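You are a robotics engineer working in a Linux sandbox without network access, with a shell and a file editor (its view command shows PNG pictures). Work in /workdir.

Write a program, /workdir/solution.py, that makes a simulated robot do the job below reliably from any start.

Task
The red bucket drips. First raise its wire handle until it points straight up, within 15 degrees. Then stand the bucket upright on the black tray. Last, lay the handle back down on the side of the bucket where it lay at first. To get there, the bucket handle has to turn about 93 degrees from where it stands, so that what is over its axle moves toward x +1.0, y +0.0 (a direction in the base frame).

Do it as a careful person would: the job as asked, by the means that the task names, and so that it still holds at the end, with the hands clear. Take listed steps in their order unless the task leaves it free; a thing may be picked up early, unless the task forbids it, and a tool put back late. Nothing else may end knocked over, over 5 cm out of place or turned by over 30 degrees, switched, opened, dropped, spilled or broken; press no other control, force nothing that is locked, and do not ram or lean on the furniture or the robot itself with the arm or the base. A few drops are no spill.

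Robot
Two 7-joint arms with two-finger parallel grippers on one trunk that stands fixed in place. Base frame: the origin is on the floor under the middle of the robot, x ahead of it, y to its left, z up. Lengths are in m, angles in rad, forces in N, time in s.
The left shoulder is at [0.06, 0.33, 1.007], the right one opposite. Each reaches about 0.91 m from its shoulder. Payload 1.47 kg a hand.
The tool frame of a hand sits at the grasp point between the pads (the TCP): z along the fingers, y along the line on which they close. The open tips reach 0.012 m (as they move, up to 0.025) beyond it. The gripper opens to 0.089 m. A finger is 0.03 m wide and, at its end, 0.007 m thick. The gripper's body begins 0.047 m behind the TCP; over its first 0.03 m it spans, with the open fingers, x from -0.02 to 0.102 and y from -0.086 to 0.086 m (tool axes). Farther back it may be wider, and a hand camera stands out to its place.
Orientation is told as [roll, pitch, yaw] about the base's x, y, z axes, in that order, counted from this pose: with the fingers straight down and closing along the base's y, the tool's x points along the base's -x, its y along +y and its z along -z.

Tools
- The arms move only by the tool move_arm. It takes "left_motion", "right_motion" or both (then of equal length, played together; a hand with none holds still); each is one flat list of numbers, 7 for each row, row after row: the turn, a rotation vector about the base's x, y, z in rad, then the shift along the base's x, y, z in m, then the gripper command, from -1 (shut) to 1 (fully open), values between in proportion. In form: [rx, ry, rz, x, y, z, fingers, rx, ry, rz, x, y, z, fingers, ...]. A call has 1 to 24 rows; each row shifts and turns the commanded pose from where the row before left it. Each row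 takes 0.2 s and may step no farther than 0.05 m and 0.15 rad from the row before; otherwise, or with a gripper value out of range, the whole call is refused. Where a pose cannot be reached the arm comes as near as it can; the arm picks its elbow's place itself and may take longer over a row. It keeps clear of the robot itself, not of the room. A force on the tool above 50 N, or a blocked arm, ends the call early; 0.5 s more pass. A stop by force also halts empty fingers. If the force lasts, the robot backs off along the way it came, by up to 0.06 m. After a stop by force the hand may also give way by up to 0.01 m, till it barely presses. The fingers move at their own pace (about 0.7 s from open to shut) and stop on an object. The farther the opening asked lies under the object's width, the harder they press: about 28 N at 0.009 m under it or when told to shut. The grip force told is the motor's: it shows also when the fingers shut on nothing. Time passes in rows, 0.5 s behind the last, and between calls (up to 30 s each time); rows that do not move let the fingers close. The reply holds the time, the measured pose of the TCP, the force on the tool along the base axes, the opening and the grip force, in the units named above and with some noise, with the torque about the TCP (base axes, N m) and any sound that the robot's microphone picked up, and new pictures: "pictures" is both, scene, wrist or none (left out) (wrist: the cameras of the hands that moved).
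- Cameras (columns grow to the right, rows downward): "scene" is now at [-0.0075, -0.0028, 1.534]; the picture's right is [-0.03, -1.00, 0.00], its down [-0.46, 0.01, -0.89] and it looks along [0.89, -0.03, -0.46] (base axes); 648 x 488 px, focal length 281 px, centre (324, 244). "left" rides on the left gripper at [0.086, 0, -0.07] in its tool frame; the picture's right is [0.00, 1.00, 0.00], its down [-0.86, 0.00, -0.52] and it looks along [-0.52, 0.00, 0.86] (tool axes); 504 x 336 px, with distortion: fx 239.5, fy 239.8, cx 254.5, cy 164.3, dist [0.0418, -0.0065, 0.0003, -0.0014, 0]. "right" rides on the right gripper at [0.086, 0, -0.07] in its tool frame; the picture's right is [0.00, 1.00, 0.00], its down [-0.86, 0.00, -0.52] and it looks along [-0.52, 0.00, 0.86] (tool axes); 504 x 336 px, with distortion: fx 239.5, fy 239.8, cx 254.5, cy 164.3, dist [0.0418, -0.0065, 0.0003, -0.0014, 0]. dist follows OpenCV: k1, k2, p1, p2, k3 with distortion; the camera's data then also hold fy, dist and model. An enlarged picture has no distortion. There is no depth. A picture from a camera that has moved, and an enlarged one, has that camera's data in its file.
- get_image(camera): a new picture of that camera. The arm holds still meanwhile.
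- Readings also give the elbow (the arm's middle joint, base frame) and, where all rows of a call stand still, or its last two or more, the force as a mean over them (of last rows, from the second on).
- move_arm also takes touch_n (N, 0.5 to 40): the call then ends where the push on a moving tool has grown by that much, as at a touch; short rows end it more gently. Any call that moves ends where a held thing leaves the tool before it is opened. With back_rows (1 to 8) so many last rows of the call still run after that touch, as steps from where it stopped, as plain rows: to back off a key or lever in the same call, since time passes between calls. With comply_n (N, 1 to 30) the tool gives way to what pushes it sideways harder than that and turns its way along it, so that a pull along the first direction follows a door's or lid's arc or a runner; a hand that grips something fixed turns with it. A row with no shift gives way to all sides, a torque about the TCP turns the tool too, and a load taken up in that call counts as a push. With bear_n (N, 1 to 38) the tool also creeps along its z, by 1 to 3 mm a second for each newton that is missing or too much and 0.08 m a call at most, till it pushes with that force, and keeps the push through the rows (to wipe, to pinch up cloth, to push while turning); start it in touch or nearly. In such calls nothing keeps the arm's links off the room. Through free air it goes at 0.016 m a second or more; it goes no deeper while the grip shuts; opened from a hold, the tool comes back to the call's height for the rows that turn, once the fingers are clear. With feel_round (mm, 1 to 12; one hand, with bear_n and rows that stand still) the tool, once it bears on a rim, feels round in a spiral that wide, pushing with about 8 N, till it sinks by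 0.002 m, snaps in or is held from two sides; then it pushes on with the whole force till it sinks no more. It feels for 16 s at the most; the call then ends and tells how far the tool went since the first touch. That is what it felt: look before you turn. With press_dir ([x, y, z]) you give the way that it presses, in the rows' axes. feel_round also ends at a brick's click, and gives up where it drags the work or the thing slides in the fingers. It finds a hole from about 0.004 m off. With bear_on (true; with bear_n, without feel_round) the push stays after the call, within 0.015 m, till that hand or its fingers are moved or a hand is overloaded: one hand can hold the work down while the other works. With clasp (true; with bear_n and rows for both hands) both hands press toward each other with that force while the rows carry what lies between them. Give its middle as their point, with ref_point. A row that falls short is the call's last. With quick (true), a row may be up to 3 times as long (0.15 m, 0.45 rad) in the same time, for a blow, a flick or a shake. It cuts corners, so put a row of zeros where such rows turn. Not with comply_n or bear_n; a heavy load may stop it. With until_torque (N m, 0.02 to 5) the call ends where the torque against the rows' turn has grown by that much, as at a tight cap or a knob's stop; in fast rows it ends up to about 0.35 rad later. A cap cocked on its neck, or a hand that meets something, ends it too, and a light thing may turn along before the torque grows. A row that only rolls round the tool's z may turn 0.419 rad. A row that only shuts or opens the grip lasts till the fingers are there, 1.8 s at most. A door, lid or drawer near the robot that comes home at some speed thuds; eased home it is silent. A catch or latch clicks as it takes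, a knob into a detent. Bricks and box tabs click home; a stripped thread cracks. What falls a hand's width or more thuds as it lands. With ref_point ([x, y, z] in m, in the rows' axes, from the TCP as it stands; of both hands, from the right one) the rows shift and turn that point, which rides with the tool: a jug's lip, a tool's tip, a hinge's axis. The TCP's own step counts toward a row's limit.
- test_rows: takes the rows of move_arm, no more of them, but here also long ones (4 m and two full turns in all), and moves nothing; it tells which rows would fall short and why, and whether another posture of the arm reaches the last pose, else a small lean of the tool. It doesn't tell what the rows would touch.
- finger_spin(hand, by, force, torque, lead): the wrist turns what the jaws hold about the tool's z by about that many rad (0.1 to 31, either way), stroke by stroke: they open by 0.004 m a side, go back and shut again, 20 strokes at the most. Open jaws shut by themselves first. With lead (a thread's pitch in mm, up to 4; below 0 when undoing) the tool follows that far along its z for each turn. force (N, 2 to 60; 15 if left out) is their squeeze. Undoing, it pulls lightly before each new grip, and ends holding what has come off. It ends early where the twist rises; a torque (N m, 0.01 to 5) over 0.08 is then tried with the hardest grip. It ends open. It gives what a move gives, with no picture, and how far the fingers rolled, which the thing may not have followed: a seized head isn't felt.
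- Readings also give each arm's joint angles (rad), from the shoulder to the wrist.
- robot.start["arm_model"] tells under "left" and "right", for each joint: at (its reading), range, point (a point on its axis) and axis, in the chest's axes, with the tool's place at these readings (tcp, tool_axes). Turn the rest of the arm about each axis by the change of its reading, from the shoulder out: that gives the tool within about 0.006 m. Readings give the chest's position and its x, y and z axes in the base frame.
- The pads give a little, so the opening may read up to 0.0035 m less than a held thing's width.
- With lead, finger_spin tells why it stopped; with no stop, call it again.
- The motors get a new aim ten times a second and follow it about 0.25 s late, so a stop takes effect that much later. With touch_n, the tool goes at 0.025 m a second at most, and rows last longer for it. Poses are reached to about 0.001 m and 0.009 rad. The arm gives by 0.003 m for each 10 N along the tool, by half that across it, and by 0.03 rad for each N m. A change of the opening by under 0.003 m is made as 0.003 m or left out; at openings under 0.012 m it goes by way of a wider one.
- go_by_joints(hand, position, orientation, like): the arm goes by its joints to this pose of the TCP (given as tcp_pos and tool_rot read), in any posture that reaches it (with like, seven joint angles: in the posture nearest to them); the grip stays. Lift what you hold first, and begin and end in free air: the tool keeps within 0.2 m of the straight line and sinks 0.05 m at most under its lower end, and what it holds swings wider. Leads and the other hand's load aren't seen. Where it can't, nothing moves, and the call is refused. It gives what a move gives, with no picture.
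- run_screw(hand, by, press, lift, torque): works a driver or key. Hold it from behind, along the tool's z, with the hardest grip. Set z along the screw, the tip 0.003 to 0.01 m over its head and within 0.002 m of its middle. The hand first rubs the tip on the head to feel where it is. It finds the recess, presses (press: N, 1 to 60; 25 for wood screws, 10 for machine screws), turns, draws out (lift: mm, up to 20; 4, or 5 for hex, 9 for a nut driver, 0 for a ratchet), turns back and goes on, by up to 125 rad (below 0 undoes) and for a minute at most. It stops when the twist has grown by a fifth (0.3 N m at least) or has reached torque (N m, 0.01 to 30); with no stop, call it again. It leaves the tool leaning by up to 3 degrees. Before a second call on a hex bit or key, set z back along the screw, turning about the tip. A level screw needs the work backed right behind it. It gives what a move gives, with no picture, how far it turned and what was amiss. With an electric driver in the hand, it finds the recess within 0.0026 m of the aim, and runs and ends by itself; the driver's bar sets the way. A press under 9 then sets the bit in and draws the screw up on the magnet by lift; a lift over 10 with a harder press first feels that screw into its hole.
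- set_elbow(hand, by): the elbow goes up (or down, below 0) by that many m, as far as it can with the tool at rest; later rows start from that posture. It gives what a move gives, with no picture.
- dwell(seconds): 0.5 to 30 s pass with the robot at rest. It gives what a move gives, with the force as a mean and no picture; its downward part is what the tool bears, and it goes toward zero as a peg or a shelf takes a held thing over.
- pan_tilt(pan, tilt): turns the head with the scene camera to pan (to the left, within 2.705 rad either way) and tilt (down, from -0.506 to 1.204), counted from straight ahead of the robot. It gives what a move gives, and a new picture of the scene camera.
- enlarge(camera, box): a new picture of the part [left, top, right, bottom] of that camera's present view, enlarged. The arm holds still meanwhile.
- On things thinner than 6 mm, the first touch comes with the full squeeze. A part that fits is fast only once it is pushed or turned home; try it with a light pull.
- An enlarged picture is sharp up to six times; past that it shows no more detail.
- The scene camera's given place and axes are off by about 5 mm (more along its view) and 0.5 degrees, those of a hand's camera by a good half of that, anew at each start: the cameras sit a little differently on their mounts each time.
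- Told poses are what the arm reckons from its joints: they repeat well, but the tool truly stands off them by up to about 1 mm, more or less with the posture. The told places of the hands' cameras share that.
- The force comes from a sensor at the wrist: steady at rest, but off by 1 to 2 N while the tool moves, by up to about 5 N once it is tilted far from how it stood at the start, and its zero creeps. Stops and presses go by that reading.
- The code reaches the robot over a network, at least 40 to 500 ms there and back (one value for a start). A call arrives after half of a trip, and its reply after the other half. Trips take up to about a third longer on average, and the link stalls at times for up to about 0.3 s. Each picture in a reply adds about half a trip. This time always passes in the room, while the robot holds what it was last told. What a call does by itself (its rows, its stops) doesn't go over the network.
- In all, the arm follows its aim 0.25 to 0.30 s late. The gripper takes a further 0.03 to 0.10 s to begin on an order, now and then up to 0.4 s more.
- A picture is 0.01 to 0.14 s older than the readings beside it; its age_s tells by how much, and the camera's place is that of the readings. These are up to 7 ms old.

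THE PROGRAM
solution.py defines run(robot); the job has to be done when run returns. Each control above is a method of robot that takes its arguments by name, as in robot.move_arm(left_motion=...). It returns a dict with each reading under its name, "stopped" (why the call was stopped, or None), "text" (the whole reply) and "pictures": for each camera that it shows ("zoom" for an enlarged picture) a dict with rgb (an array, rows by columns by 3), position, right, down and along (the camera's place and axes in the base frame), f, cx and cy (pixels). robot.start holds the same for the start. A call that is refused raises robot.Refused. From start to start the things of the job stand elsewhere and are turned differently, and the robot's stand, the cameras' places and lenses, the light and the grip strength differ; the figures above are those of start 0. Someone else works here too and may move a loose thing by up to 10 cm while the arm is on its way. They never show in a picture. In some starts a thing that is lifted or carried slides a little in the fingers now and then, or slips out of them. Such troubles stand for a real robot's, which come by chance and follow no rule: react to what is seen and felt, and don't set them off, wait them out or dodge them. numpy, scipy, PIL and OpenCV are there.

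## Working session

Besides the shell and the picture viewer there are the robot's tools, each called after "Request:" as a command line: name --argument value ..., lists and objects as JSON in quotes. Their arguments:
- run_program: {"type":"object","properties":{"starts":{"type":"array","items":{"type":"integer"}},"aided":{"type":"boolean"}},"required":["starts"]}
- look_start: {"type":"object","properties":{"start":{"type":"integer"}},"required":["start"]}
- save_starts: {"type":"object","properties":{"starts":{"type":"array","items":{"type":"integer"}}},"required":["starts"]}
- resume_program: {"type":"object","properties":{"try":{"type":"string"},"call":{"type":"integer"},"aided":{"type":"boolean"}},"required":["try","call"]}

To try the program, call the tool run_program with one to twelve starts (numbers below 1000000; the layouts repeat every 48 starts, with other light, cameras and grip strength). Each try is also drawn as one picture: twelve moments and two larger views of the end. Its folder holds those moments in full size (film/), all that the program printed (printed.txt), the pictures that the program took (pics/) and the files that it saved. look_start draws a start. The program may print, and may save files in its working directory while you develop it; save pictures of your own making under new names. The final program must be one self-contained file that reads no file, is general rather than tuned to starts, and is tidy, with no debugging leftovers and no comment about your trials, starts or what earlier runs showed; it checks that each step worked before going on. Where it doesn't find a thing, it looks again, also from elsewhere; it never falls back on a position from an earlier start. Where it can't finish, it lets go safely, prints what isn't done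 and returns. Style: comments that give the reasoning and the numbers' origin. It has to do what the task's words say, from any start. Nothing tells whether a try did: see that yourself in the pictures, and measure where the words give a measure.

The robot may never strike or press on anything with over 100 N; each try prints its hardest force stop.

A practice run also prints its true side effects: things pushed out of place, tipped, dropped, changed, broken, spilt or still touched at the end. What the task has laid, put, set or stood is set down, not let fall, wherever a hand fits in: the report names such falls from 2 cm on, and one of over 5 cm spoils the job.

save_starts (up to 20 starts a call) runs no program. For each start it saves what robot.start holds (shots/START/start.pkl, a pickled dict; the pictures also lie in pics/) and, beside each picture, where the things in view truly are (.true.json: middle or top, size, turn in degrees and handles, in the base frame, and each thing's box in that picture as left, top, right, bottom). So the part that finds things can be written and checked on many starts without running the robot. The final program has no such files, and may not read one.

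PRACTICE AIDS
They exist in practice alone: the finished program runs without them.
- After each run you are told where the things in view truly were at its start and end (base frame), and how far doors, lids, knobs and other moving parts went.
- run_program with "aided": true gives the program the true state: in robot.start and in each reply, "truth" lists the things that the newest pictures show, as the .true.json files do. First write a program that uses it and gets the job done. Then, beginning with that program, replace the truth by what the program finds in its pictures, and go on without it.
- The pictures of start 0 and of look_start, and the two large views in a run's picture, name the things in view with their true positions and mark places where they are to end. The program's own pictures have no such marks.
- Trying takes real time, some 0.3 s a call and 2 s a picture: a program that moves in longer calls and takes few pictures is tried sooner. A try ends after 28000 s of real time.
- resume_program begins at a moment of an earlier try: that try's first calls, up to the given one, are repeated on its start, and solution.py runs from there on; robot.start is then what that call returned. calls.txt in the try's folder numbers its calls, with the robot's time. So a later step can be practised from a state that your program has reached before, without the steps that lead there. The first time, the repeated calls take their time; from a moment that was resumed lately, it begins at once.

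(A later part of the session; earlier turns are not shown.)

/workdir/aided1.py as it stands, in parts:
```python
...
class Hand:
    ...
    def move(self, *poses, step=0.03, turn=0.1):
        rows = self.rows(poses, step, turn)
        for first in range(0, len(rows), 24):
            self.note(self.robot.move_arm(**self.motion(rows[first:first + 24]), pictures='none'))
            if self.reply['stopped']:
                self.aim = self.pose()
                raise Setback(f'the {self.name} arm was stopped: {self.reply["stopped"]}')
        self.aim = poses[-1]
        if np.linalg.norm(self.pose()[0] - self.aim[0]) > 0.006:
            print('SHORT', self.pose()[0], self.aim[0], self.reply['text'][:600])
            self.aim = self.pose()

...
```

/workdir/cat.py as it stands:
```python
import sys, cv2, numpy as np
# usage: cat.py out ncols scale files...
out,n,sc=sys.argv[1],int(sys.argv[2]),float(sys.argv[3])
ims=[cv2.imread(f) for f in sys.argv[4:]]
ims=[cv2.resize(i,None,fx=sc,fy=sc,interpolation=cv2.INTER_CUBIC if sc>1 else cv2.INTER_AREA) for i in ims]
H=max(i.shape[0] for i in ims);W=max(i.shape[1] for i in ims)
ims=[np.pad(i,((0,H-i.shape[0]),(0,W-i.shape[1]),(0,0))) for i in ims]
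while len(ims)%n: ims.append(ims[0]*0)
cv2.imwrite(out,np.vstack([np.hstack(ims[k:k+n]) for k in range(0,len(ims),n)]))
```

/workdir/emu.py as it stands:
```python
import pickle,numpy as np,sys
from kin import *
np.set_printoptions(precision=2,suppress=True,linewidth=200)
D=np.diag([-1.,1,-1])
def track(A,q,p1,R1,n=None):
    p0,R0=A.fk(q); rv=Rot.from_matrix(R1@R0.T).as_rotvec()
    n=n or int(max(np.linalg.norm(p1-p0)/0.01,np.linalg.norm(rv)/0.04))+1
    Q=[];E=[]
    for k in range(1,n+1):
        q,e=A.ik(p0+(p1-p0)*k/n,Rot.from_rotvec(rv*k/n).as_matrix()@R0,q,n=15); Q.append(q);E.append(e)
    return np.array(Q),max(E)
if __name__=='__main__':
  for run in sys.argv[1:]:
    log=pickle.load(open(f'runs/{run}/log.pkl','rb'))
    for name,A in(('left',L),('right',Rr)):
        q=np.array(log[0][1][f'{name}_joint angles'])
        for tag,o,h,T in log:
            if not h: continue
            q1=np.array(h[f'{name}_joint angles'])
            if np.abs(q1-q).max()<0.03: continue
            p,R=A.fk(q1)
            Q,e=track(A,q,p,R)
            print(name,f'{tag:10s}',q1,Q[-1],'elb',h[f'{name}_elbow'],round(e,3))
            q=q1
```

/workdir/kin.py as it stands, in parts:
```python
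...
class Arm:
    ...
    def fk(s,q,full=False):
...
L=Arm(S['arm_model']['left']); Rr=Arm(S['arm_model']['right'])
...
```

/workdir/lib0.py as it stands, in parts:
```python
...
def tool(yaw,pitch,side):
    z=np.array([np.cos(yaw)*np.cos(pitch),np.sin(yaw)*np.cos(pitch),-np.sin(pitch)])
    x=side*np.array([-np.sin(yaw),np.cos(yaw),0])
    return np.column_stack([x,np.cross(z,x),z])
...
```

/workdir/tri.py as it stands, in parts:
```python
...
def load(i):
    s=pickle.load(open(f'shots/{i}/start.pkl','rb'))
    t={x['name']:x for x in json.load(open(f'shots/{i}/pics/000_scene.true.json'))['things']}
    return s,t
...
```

```bash
cd /workdir && cat > plan1.py <<'E'
from emu import *
rad=np.radians
def ax(side,yaw,pitch): return tool(yaw,pitch,-side)
def smin(A,q):
    pp,RR,P,Ax=A.fk(q,True)
    J=np.vstack([np.cross(Ax,pp-P).T,0.3*Ax.T]); return np.linalg.svd(J,compute_uv=False)[-1]
def hd(y): return np.array([np.cos(y),np.sin(y),0])
def seq(A,q,poses):
    out=[]
    for tag,p,R in poses:
        q0=q; Q,e=track(A,q,np.array(p,float),R); q=Q[-1]
        out.append((tag,q,e,min(smin(A,k) for k in Q),np.abs(np.diff(np.vstack([q0,Q]),axis=0)).max(),A.fk(q,True)[2][3]))
    return out
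def show(o):
    for tag,q,e,s,d,el in o: print(f'   {tag:8s}',q,f'e {e:.3f} smin {s:.3f} dq {d:.2f} elbow',el)
def lay(side,t,pitch=22,yaw=0):
    u=hd(yaw);C=np.array([t[0],t[1],1.207]); g=lambda a:C-.1455*np.sin(rad(a))*u+[0,0,.1455*np.cos(rad(a))]
    return [(f'lay{a}',g(a),ax(side,yaw,rad(pitch))) for a in(0,22,44,66)]+[('laid',g(93)-.02*u,ax(side,yaw,0)),('back',g(93)-.09*u,ax(side,yaw,0))]
if __name__=='__main__':
    qL=np.array([-0.27,-1.48,0.35,2.56,0.48,0.64,1.49])
    print(L.fk(qL),ax(1,0,rad(10)))
    for b,t in[((.688,-.204),(.709,.115)),((.68,-.1),(.668,.354)),((.53,-.15),(.522,.161)),((.68,-.2),(.65,.25))]:
        for yaw,p in((-35,0),(-35,-10)):
            R=ax(1,rad(yaw),rad(p)); g=np.array([*b,1.338]); T=np.array([*t,1.361])
            print(b,t,yaw,p)
            show(seq(L,qL,[('pre',g-.08*R[:,2],R),('around',g-.005*R[:,2],R),('lift',g+[0,0,.023],R),('over',T,R)]+lay(1,t)))
E
python3 plan1.py
```

```text
(array([0.32, 0.23, 1.33]), array([[-0.  ,  0.18,  0.98],
       [ 1.  ,  0.  ,  0.  ],
       [-0.  ,  0.98, -0.18]])) [[ 0.   -0.17  0.98]
 [-1.    0.    0.  ]
 [-0.   -0.98 -0.17]]
(0.688, -0.204) (0.709, 0.115) -35 0
   pre      [-2.15 -0.46  3.    1.06  1.76 -0.26  3.  ] e 0.082 smin 0.000 dq 0.64 elbow [0.16 0.19 1.25]
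   around   [-2.22 -0.71  3.    0.75  1.77 -0.19  3.  ] e 0.039 smin 0.005 dq 0.04 elbow [0.21 0.15 1.19]
   lift     [-2.23 -0.71  3.    0.74  1.77 -0.17  3.  ] e 0.053 smin 0.009 dq 0.00 elbow [0.21 0.15 1.2 ]
   over     [-2.69 -0.1   3.    1.5   1.72  0.3   3.  ] e 0.006 smin 0.011 dq 0.14 elbow [0.14 0.3  1.29]
   lay0     [-2.61 -0.48  3.    0.65  2.59 -0.89  2.1 ] e 0.088 smin 0.004 dq 1.24 elbow [0.22 0.24 1.24]
   lay22    [-2.53 -0.5   2.99  0.56  2.61 -1.03  2.12] e 0.052 smin 0.003 dq 0.30 elbow [0.22 0.23 1.24]
   lay44    [-2.31 -0.29  2.9   0.97  2.48 -0.93  2.33] e 0.000 smin 0.022 dq 0.12 elbow [0.16 0.24 1.27]
   lay66    [-2.11 -0.08  2.85  1.45  2.17 -0.84  2.7 ] e 0.000 smin 0.044 dq 0.10 elbow [0.11 0.28 1.3 ]
   laid     [-2.17  0.07  3.    1.81  1.79 -0.8   3.  ] e 0.105 smin 0.054 dq 0.16 elbow [0.08 0.31 1.3 ]
   back     [-2.    0.27  3.    1.99  1.77 -0.94  3.  ] e 0.112 smin 0.061 dq 0.03 elbow [0.06 0.36 1.3 ]
(0.688, -0.204) (0.709, 0.115) -35 -10
   pre      [-1.52 -0.78  1.77  1.21  2.67  0.18  2.83] e 0.000 smin 0.042 dq 0.06 elbow [0.1  0.11 1.21]
   around   [-2.24 -0.9   3.    0.47  1.77 -0.21  3.  ] e 0.012 smin 0.010 dq 0.55 elbow [0.23 0.13 1.15]
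   lift     [-2.25 -0.86  3.    0.48  1.77 -0.19  3.  ] e 0.026 smin 0.011 dq 0.01 elbow [0.23 0.13 1.16]
   over     [-2.68 -0.1   2.96  1.51  2.17  0.39  2.58] e 0.000 smin 0.006 dq 0.38 elbow [0.14 0.3  1.29]
   lay0     [-2.64 -0.51  2.99  0.6   2.58 -0.94  2.1 ] e 0.123 smin 0.005 dq 1.23 elbow [0.23 0.25 1.24]
   lay22    [-2.53 -0.5   2.99  0.56  2.61 -1.03  2.12] e 0.053 smin 0.001 dq 0.30 elbow [0.22 0.23 1.24]
   lay44    [-2.31 -0.29  2.9   0.97  2.48 -0.93  2.33] e 0.000 smin 0.023 dq 0.12 elbow [0.16 0.24 1.27]
   lay66    [-2.11 -0.08  2.85  1.45  2.17 -0.84  2.7 ] e 0.000 smin 0.044 dq 0.10 elbow [0.11 0.28 1.3 ]
   laid     [-2.17  0.07  3.    1.81  1.79 -0.8   3.  ] e 0.105 smin 0.054 dq 0.16 elbow [0.08 0.31 1.3 ]
   back     [-2.    0.27  3.    1.99  1.77 -0.94  3.  ] e 0.112 smin 0.061 dq 0.03 elbow [0.06 0.36 1.3 ]
(0.68, -0.1) (0.668, 0.354) -35 0
   pre      [-1.3  -0.33  1.79  1.51  2.03  0.11  3.  ] e 0.010 smin 0.007 dq 0.24 elbow [0.08 0.21 1.28]
   around   [-2.3  -0.42  3.    1.13  1.76 -0.11  3.  ] e 0.006 smin 0.013 dq 0.34 elbow [0.18 0.21 1.25]
   lift     [-2.3  -0.43  3.    1.08  1.76 -0.1   3.  ] e 0.018 smin 0.015 dq 0.02 elbow [0.18 0.21 1.25]
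   over     [-2.44  0.13  2.25  1.72  1.57  0.78  3.  ] e 0.012 smin 0.016 dq 0.14 elbow [0.08 0.37 1.3 ]
   lay0     [-0.35  0.66  1.6   0.46  1.74 -1.23  1.82] e 0.072 smin 0.000 dq 1.53 elbow [0.24 0.34 1.24]
   lay22    [-1.17  0.42  1.83  1.17  2.15 -0.96  2.08] e 0.000 smin 0.021 dq 0.29 elbow [0.15 0.41 1.28]
   lay44    [-1.72  0.47  2.3   1.56  2.13 -0.87  2.25] e 0.000 smin 0.041 dq 0.12 elbow [0.08 0.43 1.28]
   lay66    [-1.97  0.58  2.53  1.89  2.01 -0.8   2.45] e 0.000 smin 0.059 dq 0.06 elbow [0.04 0.46 1.28]
   laid     [-1.39  1.35  2.35  2.64  0.82 -1.4   3.  ] e 0.000 smin 0.042 dq 0.53 elbow [0.15 0.6  1.11]
   back     [-1.44  1.41  2.57  2.79  1.01 -1.51  3.  ] e 0.000 smin 0.098 dq 0.03 elbow [0.12 0.61 1.1 ]
(0.68, -0.1) (0.668, 0.354) -35 -10
   pre      [-1.23 -0.36  1.65  1.59  2.77  0.3   2.31] e 0.000 smin 0.051 dq 0.06 elbow [0.07 0.21 1.28]
   around   [-1.75 -0.59  2.04  1.2   2.58  0.23  2.67] e 0.000 smin 0.050 dq 0.09 elbow [0.14 0.16 1.24]
   lift     [-1.84 -0.6   2.13  1.08  2.41  0.17  2.83] e 0.000 smin 0.041 dq 0.06 elbow [0.15 0.16 1.23]
   over     [-1.82  0.46  1.92  1.75  1.53  0.51  2.79] e 0.000 smin 0.043 dq 0.04 elbow [0.08 0.45 1.28]
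   lay0     [-0.35  0.66  1.6   0.46  1.74 -1.22  1.82] e 0.068 smin 0.000 dq 1.21 elbow [0.24 0.34 1.24]
   lay22    [-1.17  0.42  1.83  1.17  2.15 -0.96  2.08] e 0.000 smin 0.022 dq 0.29 elbow [0.15 0.41 1.28]
   lay44    [-1.71  0.47  2.3   1.56  2.12 -0.87  2.25] e 0.000 smin 0.041 dq 0.12 elbow [0.08 0.44 1.28]
   lay66    [-1.96  0.58  2.53  1.89  2.01 -0.8   2.45] e 0.000 smin 0.060 dq 0.06 elbow [0.04 0.46 1.28]
   laid     [-1.39  1.35  2.35  2.64  0.82 -1.4   3.  ] e 0.000 smin 0.042 dq 0.52 elbow [0.15 0.6  1.11]
   back     [-1.44  1.41  2.57  2.79  1.01 -1.51  3.  ] e 0.000 smin 0.098 dq 0.03 elbow [0.12 0.61 1.1 ]
(0.53, -0.15) (0.522, 0.161) -35 0
   pre      [-0.54 -0.48  1.28  1.7   2.16 -0.1   3.  ] e 0.085 smin 0.004 dq 0.73 elbow [-0.02  0.22  1.27]
   around   [-1.17 -0.41  1.89  1.41  2.09 -0.15  3.  ] e 0.000 smin 0.024 dq 0.10 elbow [0.05 0.19 1.27]
   lift     [-1.61 -0.28  2.51  1.26  1.96 -0.33  2.91] e 0.000 smin 0.012 dq 0.26 elbow [0.1  0.21 1.28]
   over     [ 0.82 -0.57 -0.25  2.11  1.57  0.01  3.  ] e 0.007 smin 0.010 dq 0.18 elbow [-0.01  0.42  1.28]
   lay0     [ 1.42 -0.04 -0.66  1.25  2.29 -1.04  2.41] e 0.008 smin 0.006 dq 0.40 elbow [0.1  0.31 1.3 ]
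   lay22    [ 1.47 -0.23 -0.45  1.51  2.03 -1.18  2.65] e 0.000 smin 0.045 dq 0.07 elbow [0.08 0.35 1.3 ]
   lay44    [ 1.47 -0.36 -0.29  1.78  1.93 -1.27  2.85] e 0.000 smin 0.072 dq 0.05 elbow [0.07 0.39 1.3 ]
   lay66    [ 1.24 -0.44 -0.05  2.02  1.96 -1.22  3.  ] e 0.000 smin 0.094 dq 0.16 elbow [0.04 0.4  1.29]
   laid     [-0.15 -1.2   0.91  2.52  2.53 -0.33  3.  ] e 0.000 smin 0.088 dq 0.34 elbow [-0.19  0.25  1.14]
   back     [ 0.1  -1.26  0.89  2.52  2.57 -0.58  2.95] e 0.000 smin 0.103 dq 0.03 elbow [-0.21  0.32  1.13]
(0.53, -0.15) (0.522, 0.161) -35 -10
   pre      [-0.75 -0.94  1.17  1.87  2.6   0.27  3.  ] e 0.000 smin 0.068 dq 0.05 elbow [-0.07  0.14  1.2 ]
   around   [-1.06 -0.86  1.4   1.55  2.59  0.21  3.  ] e 0.000 smin 0.072 dq 0.04 elbow [0.   0.12 1.21]
   lift     [-1.11 -0.77  1.47  1.45  2.51  0.14  3.  ] e 0.000 smin 0.060 dq 0.03 elbow [0.02 0.13 1.22]
   over     [-0.52 -0.72  0.52  2.22  2.16  0.74  2.95] e 0.000 smin 0.063 dq 0.04 elbow [-0.06  0.23  1.26]
   lay0     [ 1.11 -0.03 -0.37  1.25  2.31 -1.03  2.4 ] e 0.000 smin 0.011 dq 0.31 elbow [0.09 0.3  1.3 ]
   lay22    [ 1.16 -0.2  -0.22  1.5   2.12 -1.13  2.61] e 0.000 smin 0.053 dq 0.05 elbow [0.07 0.34 1.3 ]
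   lay44    [ 1.17 -0.34 -0.09  1.76  2.03 -1.18  2.8 ] e 0.000 smin 0.075 dq 0.05 elbow [0.04 0.38 1.3 ]
   lay66    [ 1.15 -0.44  0.01  2.02  1.99 -1.19  2.99] e 0.000 smin 0.093 dq 0.05 elbow [0.03 0.4  1.29]
   laid     [-0.15 -1.2   0.91  2.52  2.53 -0.33  3.  ] e 0.000 smin 0.088 dq 0.27 elbow [-0.19  0.25  1.14]
   back     [ 0.1  -1.26  0.89  2.52  2.57 -0.58  2.95] e 0.000 smin 0.103 dq 0.03 elbow [-0.21  0.32  1.13]
(0.68, -0.2) (0.65, 0.25) -35 0
   pre      [-2.18 -0.52  2.91  0.79  2.66 -0.33  2.15] e 0.068 smin 0.002 dq 1.05 elbow [0.18 0.18 1.24]
   around   [-2.18 -0.67  3.    0.83  1.67 -0.21  3.  ] e 0.129 smin 0.004 dq 0.85 elbow [0.19 0.15 1.21]
   lift     [-2.22 -0.68  3.    0.76  1.76 -0.19  3.  ] e 0.048 smin 0.008 dq 0.02 elbow [0.2  0.15 1.2 ]
   over     [-2.44  0.23  2.56  1.81  1.57  0.48  3.  ] e 0.006 smin 0.011 dq 0.22 elbow [0.06 0.37 1.3 ]
   lay0     [-0.27  0.55  1.43  0.73  1.78 -1.2   2.15] e 0.047 smin 0.002 dq 0.84 elbow [0.23 0.32 1.25]
   lay22    [-0.94  0.32  1.77  1.23  2.02 -1.03  2.35] e 0.000 smin 0.027 dq 0.14 elbow [0.15 0.37 1.29]
   lay44    [-1.45  0.4   2.32  1.61  1.9  -1.03  2.58] e 0.000 smin 0.033 dq 0.14 elbow [0.11 0.41 1.29]
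   lay66    [-1.59  0.53  2.52  1.93  1.77 -1.05  2.81] e 0.000 smin 0.065 dq 0.06 elbow [0.09 0.44 1.28]
   laid     [-1.05  1.27  2.32  2.57  0.81 -1.61  3.  ] e 0.031 smin 0.084 dq 0.53 elbow [0.23 0.55 1.13]
   back     [-1.19  1.27  2.57  2.71  1.05 -1.61  3.  ] e 0.052 smin 0.109 dq 0.03 elbow [0.19 0.57 1.14]
(0.68, -0.2) (0.65, 0.25) -35 -10
   pre      [-1.47 -0.77  1.73  1.26  2.69  0.19  2.81] e 0.000 smin 0.044 dq 0.06 elbow [0.09 0.12 1.21]
   around   [-2.23 -0.88  3.    0.49  1.77 -0.22  3.  ] e 0.006 smin 0.010 dq 0.44 elbow [0.22 0.13 1.15]
   lift     [-2.24 -0.85  3.    0.51  1.76 -0.2   3.  ] e 0.020 smin 0.010 dq 0.01 elbow [0.22 0.14 1.16]
   over     [-2.8  -0.74  3.   -0.    3.   -0.84  1.8 ] e 0.185 smin 0.008 dq 0.55 elbow [0.28 0.26 1.19]
   lay0     [-2.83 -0.4   2.98  0.58  2.99 -1.    1.77] e 0.004 smin 0.003 dq 0.21 elbow [0.22 0.29 1.26]
   lay22    [-2.63 -0.04  2.94  1.15  2.76 -0.83  1.96] e 0.000 smin 0.031 dq 0.17 elbow [0.12 0.31 1.3 ]
   lay44    [-2.54  0.2   3.    1.53  2.48 -0.76  2.24] e 0.000 smin 0.049 dq 0.07 elbow [0.06 0.34 1.3 ]
   lay66    [-2.41  0.37  3.    1.87  2.2  -0.73  2.57] e 0.000 smin 0.057 dq 0.06 elbow [0.02 0.37 1.3 ]
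   laid     [-2.33  0.7   3.    2.4   1.68 -0.62  3.  ] e 0.086 smin 0.050 dq 0.16 elbow [-0.04  0.44  1.26]
   back     [-2.04  0.98  3.    2.6   1.62 -0.92  3.  ] e 0.078 smin 0.054 dq 0.05 elbow [-0.03  0.52  1.21]
```

```bash
cd /workdir && cat > plan2.py <<'E'
from plan1 import *
def family(A,q,step=0.25,n=14):
    p,R=A.fk(q); out=[q]
    for sgn in(1,-1):
        qq=q.copy(); prev=None
        for k in range(n*5):
            pp,RR,P,Ax=A.fk(qq,True)
            J=np.vstack([np.cross(Ax,pp-P).T,0.3*Ax.T]); v=np.linalg.svd(J)[2][-1]
            if prev is None: v=v*np.sign(v[0])*sgn
            elif v@prev<0: v=-v
            prev=v
            qq,e=A.ik(p,R,qq+v*step/5)
            if e>1e-3 or (qq<A.rng[:,0]+.06).any() or (qq>A.rng[:,1]-.06).any(): break
            if k%5==4: out=out+[qq] if sgn>0 else [qq]+out
    return out
def worst(o,skip=1):
    o=o[skip:]; return f'{min(k[3] for k in o):.3f}{"!" if max(k[2] for k in o)>.002 else " "}'
if __name__=='__main__':
  qL=np.array([0.86,-1.68,-0.3,2.49,-1.11,1.06,-1.05])
  qL,_=L.ik(np.array([.32,.43,1.33]),ax(1,0,rad(10)),qL)
  cases=[((.688,-.204),(.709,.115)),((.68,-.1),(.668,.354)),((.53,-.15),(.522,.161)),((.63,-.15),(.62,.23))]
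  for q in family(L,qL,.35,10):
    s=''
    for yaw,p in((-35,0),(-35,-10)):
      for b,t in cases:
        R=ax(1,rad(yaw),rad(p)); g=np.array([*b,1.338]); T=np.array([*t,1.361])
        s+=worst(seq(L,q,[('pre',g-.08*R[:,2],R),('around',g-.005*R[:,2],R),('lift',g+[0,0,.023],R),('over',T,R)]))
      s+='| '
    for b,t in cases:
        l=lay(1,t); s+=worst(seq(L,q,[('pre',l[0][1]-.08*l[0][2][:,2],l[0][2])]+l))
    print(q,L.fk(q,True)[2][3],s,flush=True)
E
time python3 plan2.py
```

```text
[-0.88 -1.26 -0.04  2.49  1.09  1.04 -2.61] [-0.11  0.13  1.15] 0.028 0.079 0.097 0.081 | 0.024 0.077 0.091 0.076 | 0.047 0.066 0.077 0.042 
[-0.66 -1.28 -0.08  2.51  0.92  0.87 -2.51] [-0.15  0.17  1.14] 0.026 0.062 0.073 0.062 | 0.021 0.075 0.076 0.062 | 0.024 0.038 0.074 0.032 
[-0.46 -1.31 -0.12  2.53  0.72  0.73 -2.37] [-0.18  0.22  1.13] 0.020 0.020 0.029 0.004 | 0.022 0.044 0.065 0.044 | 0.055 0.029 0.060 0.018 
[-0.28 -1.34 -0.17  2.56  0.49  0.64 -2.2 ] [-0.2   0.26  1.13] 0.026!0.020 0.017 0.008 | 0.010 0.044 0.039 0.040 | 0.066 0.053 0.075 0.058 
[-0.13 -1.37 -0.22  2.57  0.24  0.59 -2.02] [-0.22  0.3   1.12] 0.026!0.020 0.024 0.008 | 0.009 0.044 0.011 0.039 | 0.043 0.063 0.095 0.076 
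[ 0.   -1.4  -0.27  2.58 -0.01  0.57 -1.83] [-0.22  0.35  1.11] 0.026!0.020 0.028 0.008 | 0.036 0.046 0.031 0.039 | 0.034 0.064 0.108 0.080 
[ 0.14 -1.44 -0.32  2.57 -0.26  0.59 -1.64] [-0.22  0.39  1.09] 0.026!0.020 0.027 0.008 | 0.032 0.021 0.048 0.041 | 0.064 0.062 0.107 0.075 
[ 0.29 -1.49 -0.35  2.55 -0.51  0.65 -1.46] [-0.21  0.43  1.08] 0.026!0.021 0.006 0.008 | 0.028 0.045 0.057 0.038 | 0.043 0.052 0.093 0.062 
[ 0.45 -1.54 -0.36  2.53 -0.74  0.74 -1.3 ] [-0.19  0.47  1.06] 0.026!0.015 0.022 0.008 | 0.023 0.043 0.066 0.023 | 0.068 0.028 0.067 0.018 
[ 0.65 -1.61 -0.34  2.5  -0.94  0.89 -1.16] [-0.16  0.52  1.05] 0.026 0.000!0.013 0.004 | 0.009!0.043 0.045 0.035 | 0.072 0.038 0.069 0.052 
[ 0.86 -1.67 -0.3   2.48 -1.11  1.06 -1.05] [-0.12  0.56  1.03] 0.018 0.024 0.021 0.001!| 0.008!0.049 0.048 0.035 | 0.059 0.073 0.099 0.083 
[ 1.08 -1.73 -0.22  2.47 -1.25  1.26 -0.98] [-0.07  0.6   1.01] 0.052!0.053 0.024 0.018 | 0.046!0.043 0.023 0.068 | 0.011 0.090 0.108 0.101 
[ 1.32 -1.76 -0.13  2.45 -1.36  1.47 -0.93] [-0.01  0.62  1.  ] 0.050!0.079 0.064 0.068 | 0.045!0.032 0.067 0.040 | 0.075 0.097 0.105 0.094 
[ 1.55 -1.78 -0.03  2.45 -1.47  1.68 -0.9 ] [0.06 0.63 1.  ] 0.063!0.093 0.099 0.096 | 0.045!0.067 0.082 0.059 | 0.089 0.090 0.101 0.087 
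[ 1.79 -1.78  0.08  2.44 -1.57  1.89 -0.89] [0.12 0.62 1.  ] 0.062!0.097 0.123 0.099 | 0.045!0.084 0.104 0.073 | 0.097 0.090 0.096 0.080 
[ 2.02 -1.75  0.18  2.45 -1.68  2.1  -0.9 ] [0.18 0.6  1.01] 0.062!0.097 0.138 0.099 | 0.045!0.084 0.120 0.073 | 0.102 0.090 0.090 0.074 
[ 2.25 -1.7   0.26  2.46 -1.81  2.31 -0.94] [0.23 0.57 1.02] 0.062!0.097 0.140 0.099 | 0.045!0.084 0.127 0.073 | 0.104 0.090 0.082 0.069 
[ 2.46 -1.64  0.33  2.47 -1.97  2.5  -1.02] [0.28 0.53 1.04] 0.062!0.097 0.140 0.099 | 0.045!0.084 0.127 0.073 | 0.105 0.090 0.077 0.069 
[ 2.64 -1.58  0.36  2.5  -2.17  2.66 -1.14] [0.31 0.49 1.05] 0.062!0.097 0.140 0.099 | 0.045!0.084 0.127 0.073 | 0.106 0.090 0.084 0.069 
[ 2.79 -1.53  0.36  2.53 -2.41  2.78 -1.3 ] [0.33 0.45 1.07] 0.062!0.097 0.140 0.099 | 0.045!0.084 0.127 0.073 | 0.106 0.090 0.085 0.069 
[ 2.91 -1.5   0.34  2.56 -2.67  2.84 -1.49] [0.34 0.41 1.08] 0.062!0.097 0.140 0.099 | 0.045!0.084 0.127 0.073 | 0.106 0.090 0.085 0.069 
real	0m14.398s
user	0m14.553s
sys	0m0.040s
```

```bash
cd /workdir && cat > plan3.py <<'E'
from plan2 import *
q,_=L.ik(np.array([.32,.43,1.33]),ax(1,0,rad(10)),np.array([1.7,-1.78,0.04,2.44,-1.53,1.8,-0.9]))
print(q)
for b,t in[((.688,-.204),(.709,.115)),((.68,-.1),(.668,.354)),((.53,-.15),(.522,.161))]:
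    R=ax(1,rad(-35),0); g=np.array([*b,1.338]); T=np.array([*t,1.361])
    print(b,t)
    show(seq(L,q,[('pre',g-.08*R[:,2],R),('around',g-.005*R[:,2],R),('lift',g+[0,0,.023],R),('over',T,R)]+lay(1,t)))
b=(.688,-.204)
for p in(5,0,-5,-10,-15):
    print(p,end=' ')
    for yaw in(-25,-35,-45,-55):
        R=ax(1,rad(yaw),rad(p)); g=np.array([*b,1.338]); o=seq(L,q,[('pre',g-.08*R[:,2],R),('around',g-.005*R[:,2],R),('lift',g+[0,0,.023],R)])
        print(f'{yaw}: {worst(o)} e{max(k[2] for k in o):.3f} D{np.linalg.norm(g+[0,0,.023]-.2465*R[:,2]-[.06,.33,1.007]):.3f}',end='  ')
    print()
E
time python3 plan3.py
```

```text
[ 1.69 -1.78  0.04  2.45 -1.53  1.81 -0.89]
(0.688, -0.204) (0.709, 0.115)
   pre      [ 3.   -1.2  -1.18  1.38 -2.42  0.87 -0.58] e 0.000 smin 0.107 dq 0.05 elbow [0.33 0.32 1.13]
   around   [ 3.   -1.02 -1.4   1.06 -2.28  0.64 -0.48] e 0.135 smin 0.066 dq 0.30 elbow [0.31 0.31 1.17]
   lift     [ 3.   -0.99 -1.4   1.01 -2.24  0.63 -0.5 ] e 0.157 smin 0.062 dq 0.30 elbow [0.3  0.31 1.18]
   over     [ 2.35 -1.14 -1.21  1.5  -1.77  0.44 -0.99] e 0.000 smin 0.071 dq 0.05 elbow [0.28 0.48 1.15]
   lay0     [ 2.55 -0.71 -1.37  1.28 -1.7   1.17 -0.61] e 0.000 smin 0.074 dq 0.05 elbow [0.24 0.39 1.24]
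   lay22    [ 2.3  -0.68 -1.17  1.53 -1.66  1.2  -0.5 ] e 0.000 smin 0.084 dq 0.05 elbow [0.21 0.42 1.25]
   lay44    [ 2.11 -0.72 -1.    1.77 -1.67  1.23 -0.38] e 0.000 smin 0.099 dq 0.04 elbow [0.19 0.45 1.25]
   lay66    [ 1.99 -0.78 -0.91  1.98 -1.71  1.25 -0.26] e 0.000 smin 0.117 dq 0.04 elbow [0.17 0.48 1.24]
   laid     [ 1.8  -0.81 -0.9   2.42 -2.26  1.25  0.24] e 0.000 smin 0.133 dq 0.06 elbow [0.14 0.5  1.23]
   back     [ 1.74 -0.9  -0.68  2.59 -2.14  1.4   0.21] e 0.000 smin 0.129 dq 0.03 elbow [0.13 0.53 1.22]
(0.68, -0.1) (0.668, 0.354)
   pre      [ 2.73 -1.38 -0.98  1.71 -2.38  0.95 -0.69] e 0.000 smin 0.122 dq 0.04 elbow [0.34 0.4  1.09]
   around   [ 2.95 -1.35 -1.05  1.36 -2.41  0.82 -0.79] e 0.000 smin 0.103 dq 0.05 elbow [0.34 0.34 1.1 ]
   lift     [ 3.   -1.3  -1.04  1.26 -2.37  0.82 -0.84] e 0.000 smin 0.097 dq 0.04 elbow [0.34 0.32 1.11]
   over     [ 2.16 -1.68 -0.66  1.69 -1.63  0.91 -1.55] e 0.000 smin 0.099 dq 0.03 elbow [0.25 0.56 1.02]
   lay0     [ 2.05 -1.22 -0.79  1.65 -1.87  1.36 -0.91] e 0.000 smin 0.114 dq 0.05 elbow [0.21 0.55 1.14]
   lay22    [ 1.92 -1.28 -0.7   1.85 -1.83  1.42 -0.84] e 0.000 smin 0.128 dq 0.04 elbow [0.18 0.57 1.13]
   lay44    [ 1.81 -1.38 -0.64  2.06 -1.79  1.45 -0.78] e 0.000 smin 0.138 dq 0.04 elbow [0.16 0.59 1.11]
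   lay66    [ 1.71 -1.5  -0.63  2.27 -1.8   1.46 -0.73] e 0.000 smin 0.145 dq 0.04 elbow [0.13 0.61 1.07]
   laid     [ 1.46 -1.91 -0.91  2.73 -2.36  1.16 -0.63] e 0.000 smin 0.107 dq 0.07 elbow [0.07 0.62 0.94]
   back     [ 1.25 -1.97 -0.77  2.9  -2.13  1.14 -0.64] e 0.000 smin 0.090 dq 0.04 elbow [0.   0.61 0.93]
(0.53, -0.15) (0.522, 0.161)
   pre      [ 2.59 -1.05 -0.96  1.98 -2.27  1.1  -0.29] e 0.000 smin 0.136 dq 0.03 elbow [0.29 0.42 1.18]
   around   [ 2.78 -1.04 -1.14  1.72 -2.33  0.99 -0.34] e 0.000 smin 0.125 dq 0.04 elbow [0.3  0.37 1.17]
   lift     [ 2.83 -1.02 -1.14  1.64 -2.3   0.98 -0.39] e 0.000 smin 0.122 dq 0.03 elbow [0.3  0.36 1.18]
   over     [ 2.02 -1.48 -0.73  2.16 -1.89  0.87 -0.83] e 0.000 smin 0.115 dq 0.04 elbow [0.22 0.57 1.07]
   lay0     [ 2.   -0.9  -0.65  1.91 -1.67  1.52 -0.45] e 0.000 smin 0.118 dq 0.04 elbow [0.17 0.5  1.22]
   lay22    [ 1.94 -0.95 -0.51  2.04 -1.61  1.61 -0.39] e 0.000 smin 0.135 dq 0.02 elbow [0.16 0.52 1.22]
   lay44    [ 1.9  -1.01 -0.4   2.19 -1.56  1.68 -0.31] e 0.000 smin 0.142 dq 0.03 elbow [0.15 0.53 1.2 ]
   lay66    [ 1.87 -1.08 -0.35  2.37 -1.52  1.71 -0.21] e 0.000 smin 0.146 dq 0.03 elbow [0.15 0.55 1.19]
   laid     [ 1.75 -1.24 -0.3   2.86 -1.85  1.67  0.06] e 0.000 smin 0.100 dq 0.05 elbow [0.12 0.58 1.15]
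   back     [ 1.83 -1.19 -0.02  2.86 -1.57  1.83  0.1 ] e 0.000 smin 0.099 dq 0.04 elbow [0.13 0.57 1.16]
5 -25: 0.071! e0.187 D0.700  -35: 0.065! e0.166 D0.691  -45: 0.056! e0.157 D0.691  -55: 0.055! e0.144 D0.699  
0 -25: 0.073! e0.180 D0.688  -35: 0.062! e0.157 D0.679  -45: 0.051! e0.153 D0.679  -55: 0.044! e0.152 D0.687  
-5 -25: 0.075! e0.174 D0.678  -35: 0.061! e0.154 D0.669  -45: 0.042! e0.149 D0.668  -55: 0.034! e0.155 D0.677  
-10 -25: 0.076! e0.164 D0.670  -35: 0.059! e0.147 D0.661  -45: 0.039! e0.137 D0.661  -55: 0.022! e0.154 D0.669  
-15 -25: 0.079! e0.169 D0.665  -35: 0.061! e0.146 D0.655  -45: 0.050! e0.080 D0.655  -55: 0.017! e0.156 D0.664  
real	0m2.280s
user	0m2.433s
sys	0m0.036s
```

```bash
cd /workdir && ls runs/011_start26/pics | grep png | tr '\n' ' '; python3 - <<'E'
import pickle
log=pickle.load(open('runs/011_start26/log.pkl','rb'))
for tag,o,h,T in log:
    if tag in('around','pinched','hanging','carried'):
        print(tag,h['text'][:420].replace('\n',' | '))
        print('   ',T['bucket'],T['bucket handle'])
E
python3 cat.py v/a.png 3 1 runs/011_start26/pics/0{35,37,40,44}_left.png runs/011_start26/film/*5*.png 2>&1 | tail -1; ls runs/011_start26/film
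```

```text
000_left.png 000_right.png 000_scene.png 002_left.png 005_right.png 006_scene.png 007_scene.png 008_zoom.png 009_zoom.png 011_right.png 014_right.png 015_zoom.png 017_right.png 020_right.png 022_right.png 025_right.png 027_right.png 030_scene.png 031_zoom.png 032_zoom.png 036_left.png 038_left.png 042_left.png 045_left.png 049_left.png 050_scene.png 051_zoom.png 052_zoom.png 054_left.png 067_left.png 070_left.png 072_left.png 076_left.png 078_left.png 080_left.png 084_left.png 086_left.png 089_left.png 092_left.png 094_scene.png 095_zoom.png 096_zoom.png around time_s: 42.8 | left_tcp_pos: [0.6708, -0.0969, 1.3371] | left_tool_rot: [-1.566, -0.002, 0.961] | left_ft_force: [-0.9, 0.3, -0.6] | left_ft_torque: [-0.07, -0.08, -0.01] | left_opening: 0.0549 | left_gripper_force: 0.1 | left_joint angles: [2.89, -0.632, -1.927, 1.248, -1.89, 0.248, -0.278] | left_elbow: [0.2539, 0.3289, 1.2331] | right_tcp_pos: [0.321, -0.4293, 1.3291] | right_tool_rot: [1.395, -0.002, -1.572] | right_ft_force: [0.1, 0.
    {'name': 'bucket', 'centre': [0.681, -0.1, 1.08], 'size': [0.28, 0.276, 0.265], 'yaw': -90.0, 'tilt': 0, 'foot_top_z': [0.948, 1.213]} {'name': 'bucket handle', 'centre': [0.676, -0.1, 1.326], 'handles': [[0.675, -0.1, 1.339]], 'moves': 'turns', 'axis': [0.0, -1.0, 0.0], 'pivot': [0.681, -0.1, 1.193], 'now': 2.3, 'shut_open': [93.0, -93.0]}
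pinched time_s: 45.8 | left_tcp_pos: [0.6702, -0.0967, 1.3379] | left_tool_rot: [-1.568, -0.002, 0.961] | left_ft_force: [-0.8, 0.8, 0.4] | left_mean force: [-0.79, 0.44, -0.02] | left_ft_torque: [-0.07, -0.05, 0.02] | left_opening: 0.0201 | left_gripper_force: 24.8 | left_joint angles: [2.889, -0.63, -1.925, 1.25, -1.894, 0.248, -0.274] | left_elbow: [0.2539, 0.3289, 1.2331] | right_tcp_pos: [0.3209, -0.4293, 1.3291] | right_tool_rot: [1.395, -0
    {'name': 'bucket', 'centre': [0.681, -0.1, 1.08], 'size': [0.28, 0.276, 0.265], 'yaw': -90.0, 'tilt': 0, 'foot_top_z': [0.948, 1.213]} {'name': 'bucket handle', 'centre': [0.675, -0.1, 1.326], 'handles': [[0.675, -0.1, 1.339]], 'moves': 'turns', 'axis': [0.0, -1.0, 0.0], 'pivot': [0.681, -0.1, 1.193], 'now': 2.3, 'shut_open': [93.0, -93.0]}
hanging time_s: 49.3 | left_tcp_pos: [0.6705, -0.0967, 1.3594] | left_tool_rot: [-1.571, -0.001, 0.964] | left_ft_force: [-0.7, 0.3, -0.5] | left_mean force: [-0.69, 0.36, -0.69] | left_ft_torque: [-0.05, -0.07, 0.01] | left_opening: 0.0204 | left_gripper_force: 25.1 | left_joint angles: [2.92, -0.628, -1.936, 1.201, -1.777, 0.255, -0.394] | left_elbow: [0.2541, 0.3228, 1.233] | right_tcp_pos: [0.3211, -0.4293, 1.329] | right_tool_rot: [1.395, -0
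    {'name': 'bucket', 'centre': [0.675, -0.102, 1.102], 'size': [0.28, 0.276, 0.265], 'yaw': -90.0, 'tilt': 1, 'foot_top_z': [0.965, 1.239]} {'name': 'bucket handle', 'centre': [0.676, -0.1, 1.347], 'handles': [[0.676, -0.1, 1.36]], 'moves': 'turns', 'axis': [0.0, -1.0, 0.01], 'pivot': [0.678, -0.101, 1.214], 'now': 2.1, 'shut_open': [93.0, -93.0]}
carried time_s: 57.4 | left_tcp_pos: [0.6307, 0.357, 1.3614] | left_tool_rot: [-1.569, -0.002, 0.958] | left_ft_force: [-0.6, -0.4, -4.8] | left_ft_torque: [-0.16, -0.1, 0.03] | left_opening: 0.0201 | left_gripper_force: 24.9 | left_joint angles: [1.909, -0.489, -1.986, 1.185, -2.169, -0.826, 0.215] | left_elbow: [0.1572, 0.461, 1.2558] | right_tcp_pos: [0.321, -0.4293, 1.329] | right_tool_rot: [1.395, -0.002, -1.572] | right_ft_force: [-0.1, 0.0
    {'name': 'bucket', 'centre': [0.637, 0.356, 1.103], 'size': [0.28, 0.276, 0.265], 'yaw': -90.0, 'tilt': 0, 'foot_top_z': [0.971, 1.236]} {'name': 'bucket handle', 'centre': [0.633, 0.356, 1.349], 'handles': [[0.633, 0.356, 1.362]], 'moves': 'turns', 'axis': [0.0, -1.0, 0.0], 'pivot': [0.636, 0.356, 1.216], 'now': 1.3, 'shut_open': [93.0, -93.0]}

00_0s.png
01_10s.png
02_16s.png
03_29s.png
04_35s.png
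05_46s.png
06_56s.png
07_63s.png
08_75s.png
09_91s.png
10_102s.png
11_105s.png
```

```bash
cd /workdir && python3 cat.py v/a.png 3 1 runs/011_start26/pics/0{42,45,49}_left.png runs/011_start26/film/0{5,6,9}*.png
```

```text
(no output)
```

View /workdir/v/a.png

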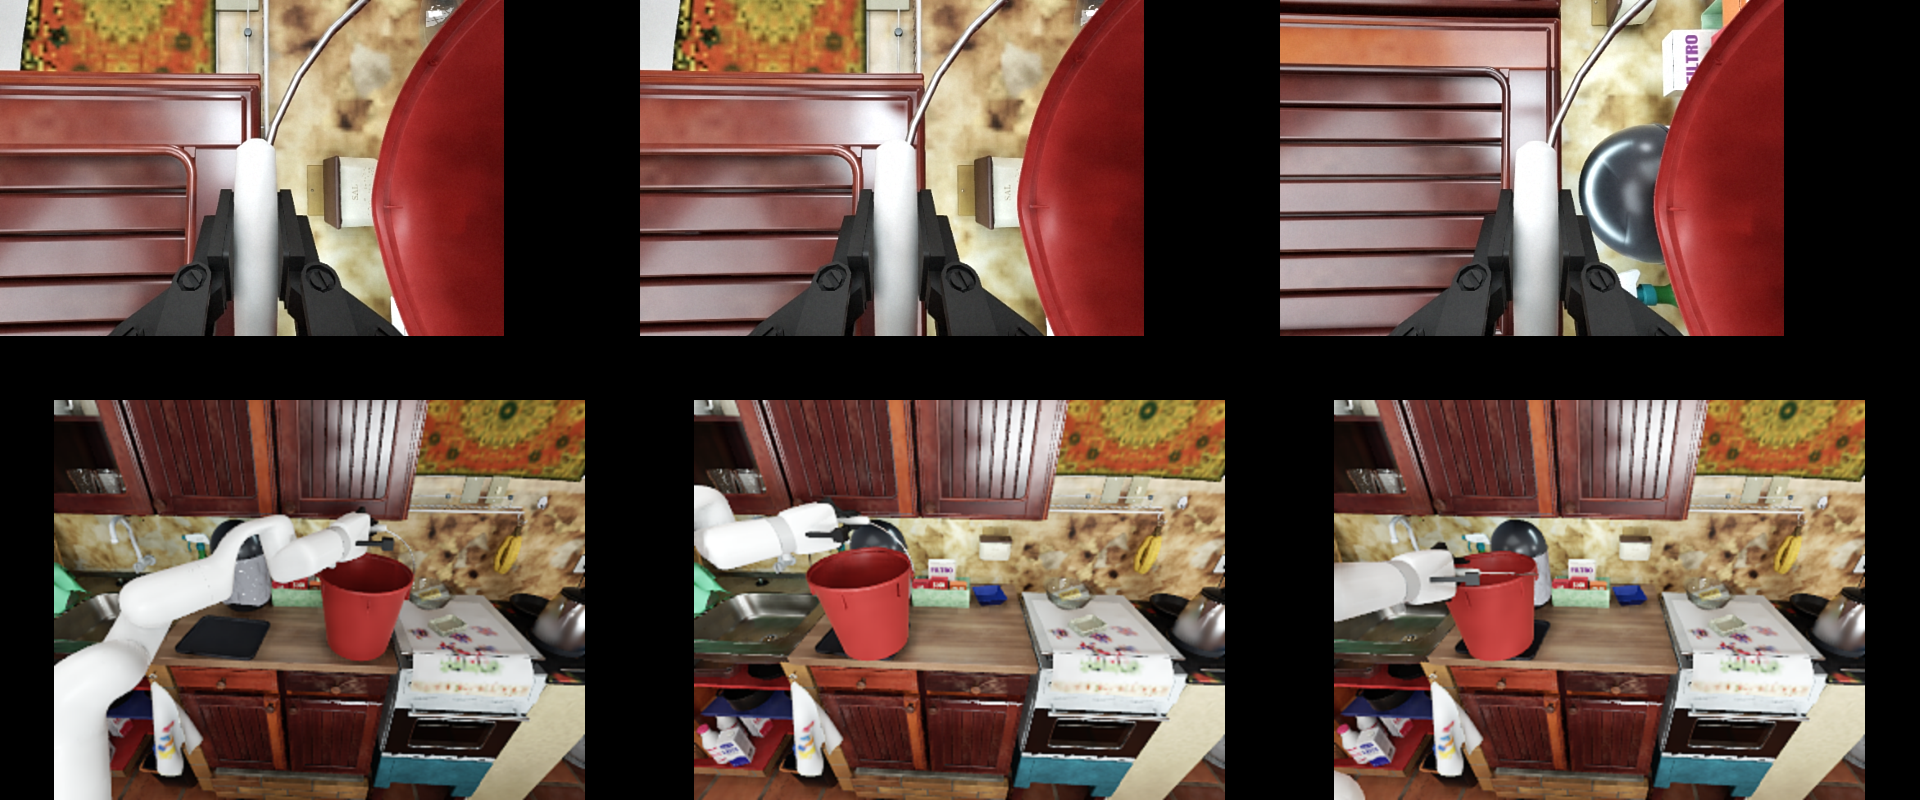

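```bash
cd /workdir && cat > logs.py <<'E'
import pickle,glob,numpy as np,cv2
def load(run): return pickle.load(open(f'/workdir/runs/{run}/log.pkl','rb'))
def pic(o): 
    p=o['pictures']; return p.get('zoom') or list(p.values())[0]
def montage(ims,n,out,sc=1):
    ims=[cv2.resize(i,None,fx=sc,fy=sc,interpolation=cv2.INTER_AREA if sc<1 else cv2.INTER_CUBIC) for i in ims]
    H=max(i.shape[0] for i in ims);W=max(i.shape[1] for i in ims)
    ims=[np.pad(i,((0,H-i.shape[0]),(0,W-i.shape[1]),(0,0))) for i in ims]
    while len(ims)%n: ims.append(ims[0]*0)
    cv2.imwrite(out,np.vstack([np.hstack(ims[k:k+n]) for k in range(0,len(ims),n)])[:,:,::-1])
def label(im,t):
    im=np.ascontiguousarray(im).copy(); cv2.putText(im,t,(4,16),0,.55,(0,255,255),2); return im
E
python3 - <<'E'
from logs import *
log=load('011_start17')
montage([label(pic(o)['rgb'],t) for t,o,h,T in log if t in('front','near','entry','lifted','top','backed','pre','around','released','square','low','laid')][:12],4,'v/a.png',.85)
p=pic(log[6][1]); print({k:(v if k!='rgb' else v.shape) for k,v in p.items()})
E
cut -c1-150 runs/011_start20/trace.txt | grep -E '^(carried|over2|down|released|low|laid)'
```

```text
{'position': array([ 0.3098, -0.0737,  1.1838]), 'right': array([1.2e-03, 1.0e-04, 1.0e+00]), 'down': array([-3.096e-01, -9.508e-01,  4.000e-04]), 'along': array([ 0.9508, -0.3096, -0.001 ]), 'f': 239.5, 'cx': 254.5, 'cy': 164.3, 'fy': 239.8, 'dist': array([ 0.0418, -0.0065,  0.0003, -0.0014,  0.    ]), 'model': 'radial', 'age_s': 0.138, 'rgb': (336, 504, 3)}
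carried      [0.599, 0.306, 1.103] -90.0 tilt 0 swing 2.0 tray [0.63, 0.308] (57.8, [0.5906, 0.3097, 1.3618], [-0.3, -0.6, -4.2], 0.02, [1.5, -0.2, -1
over2        [0.622, 0.308, 1.103] -90.0 tilt 0 swing -0.9 tray [0.63, 0.308] (60.9, [0.6201, 0.3126, 1.3608], [-1.4, -0.1, -4.0], 0.02, [1.8, -0.3, -
down         [0.62, 0.309, 1.093] -90.0 tilt 1 swing 0.4 tray [0.63, 0.308] (71.0, [0.6198, 0.3125, 1.3507], [-0.6, -0.4, 0.8], 0.02, [1.7, -0.3, -1.9
released     [0.617, 0.31, 1.091] -90.0 tilt 2 swing 1.3 tray [0.63, 0.308] (73.1, [0.62, 0.3128, 1.3503], [-0.2, 0.3, -0.8], 0.0447, [1.7, -0.3, -1.9
low          [0.614, 0.31, 1.09] -90.0 tilt 3 swing 69.5 tray [0.63, 0.308] (87.5, [0.4845, 0.3121, 1.2672], [-0.1, 0.3, -1.0], 0.0304, [2.5, 0.6, -2.
laid         [0.614, 0.31, 1.09] -90.0 tilt 3 swing 93.0 tray [0.63, 0.308] (93.7, [0.4516, 0.3124, 1.1926], [-0.1, 0.1, -0.2], 0.0452, [2.3, 0.8, -2.
```

View /workdir/v/a.png

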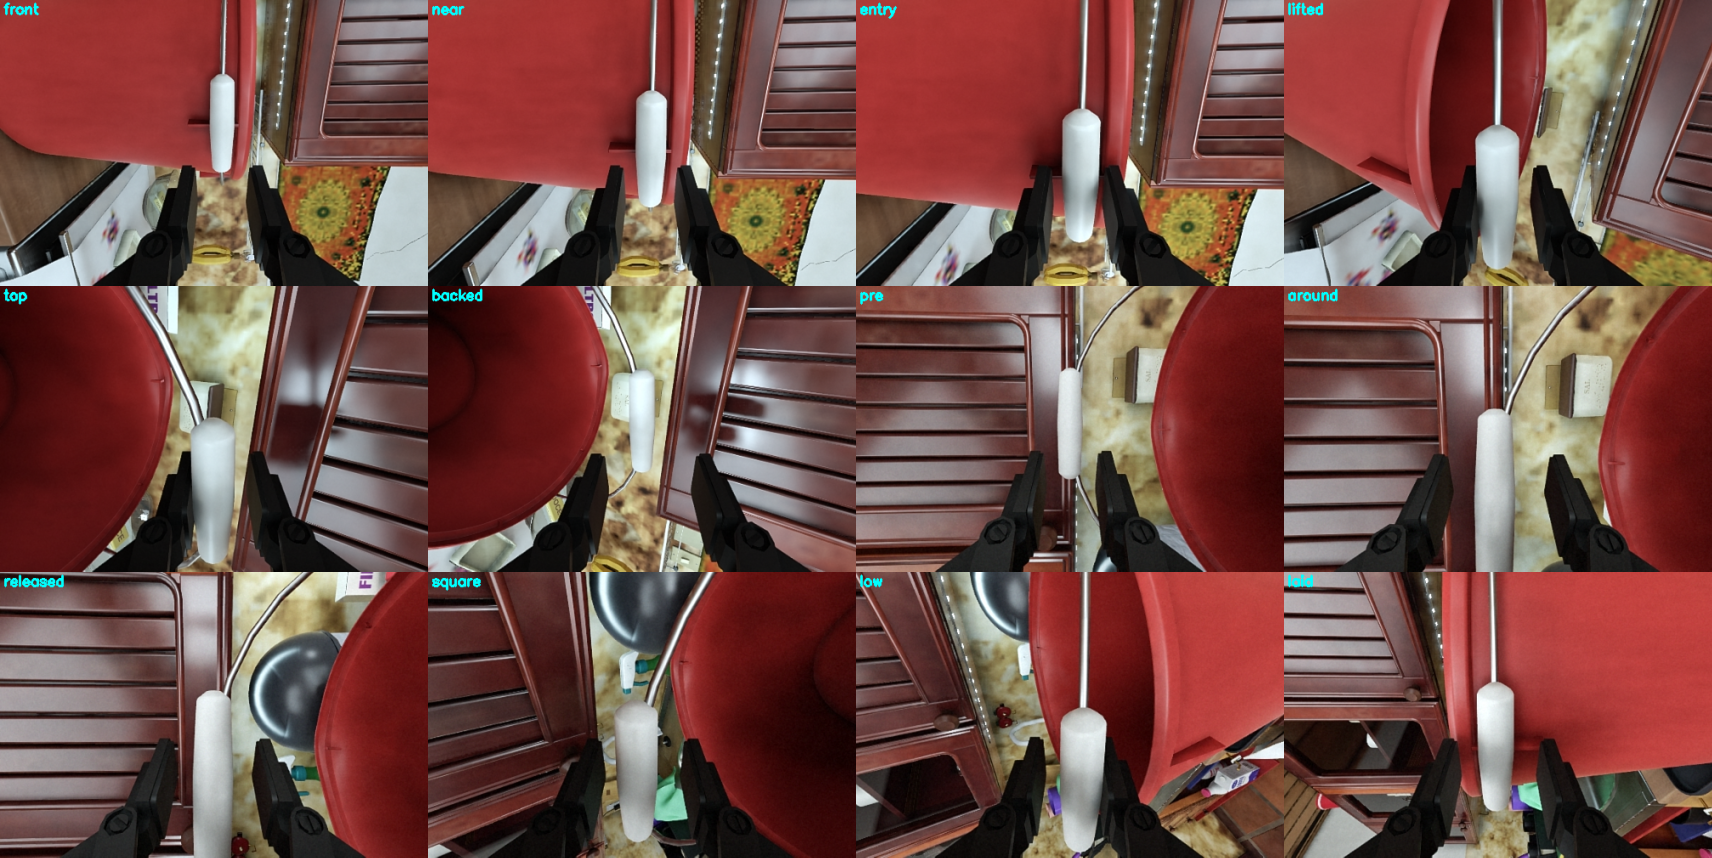

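```bash
cd /workdir && python3 - <<'E'
from logs import *
runs=sorted(glob.glob('runs/01[01]_*'))
ims=[]
for r in runs[:10:2]:
    log=load(r[5:])
    d={t:o for t,o,h,T in log}
    ims+=[label(pic(d[t])['rgb'],r[5:]+t) for t in('survey_zb','survey_zt','standing_zb','over_zt','end_zb')]
montage(ims,5,'v/a.png',.58)
E
```

```text
(no output)
```

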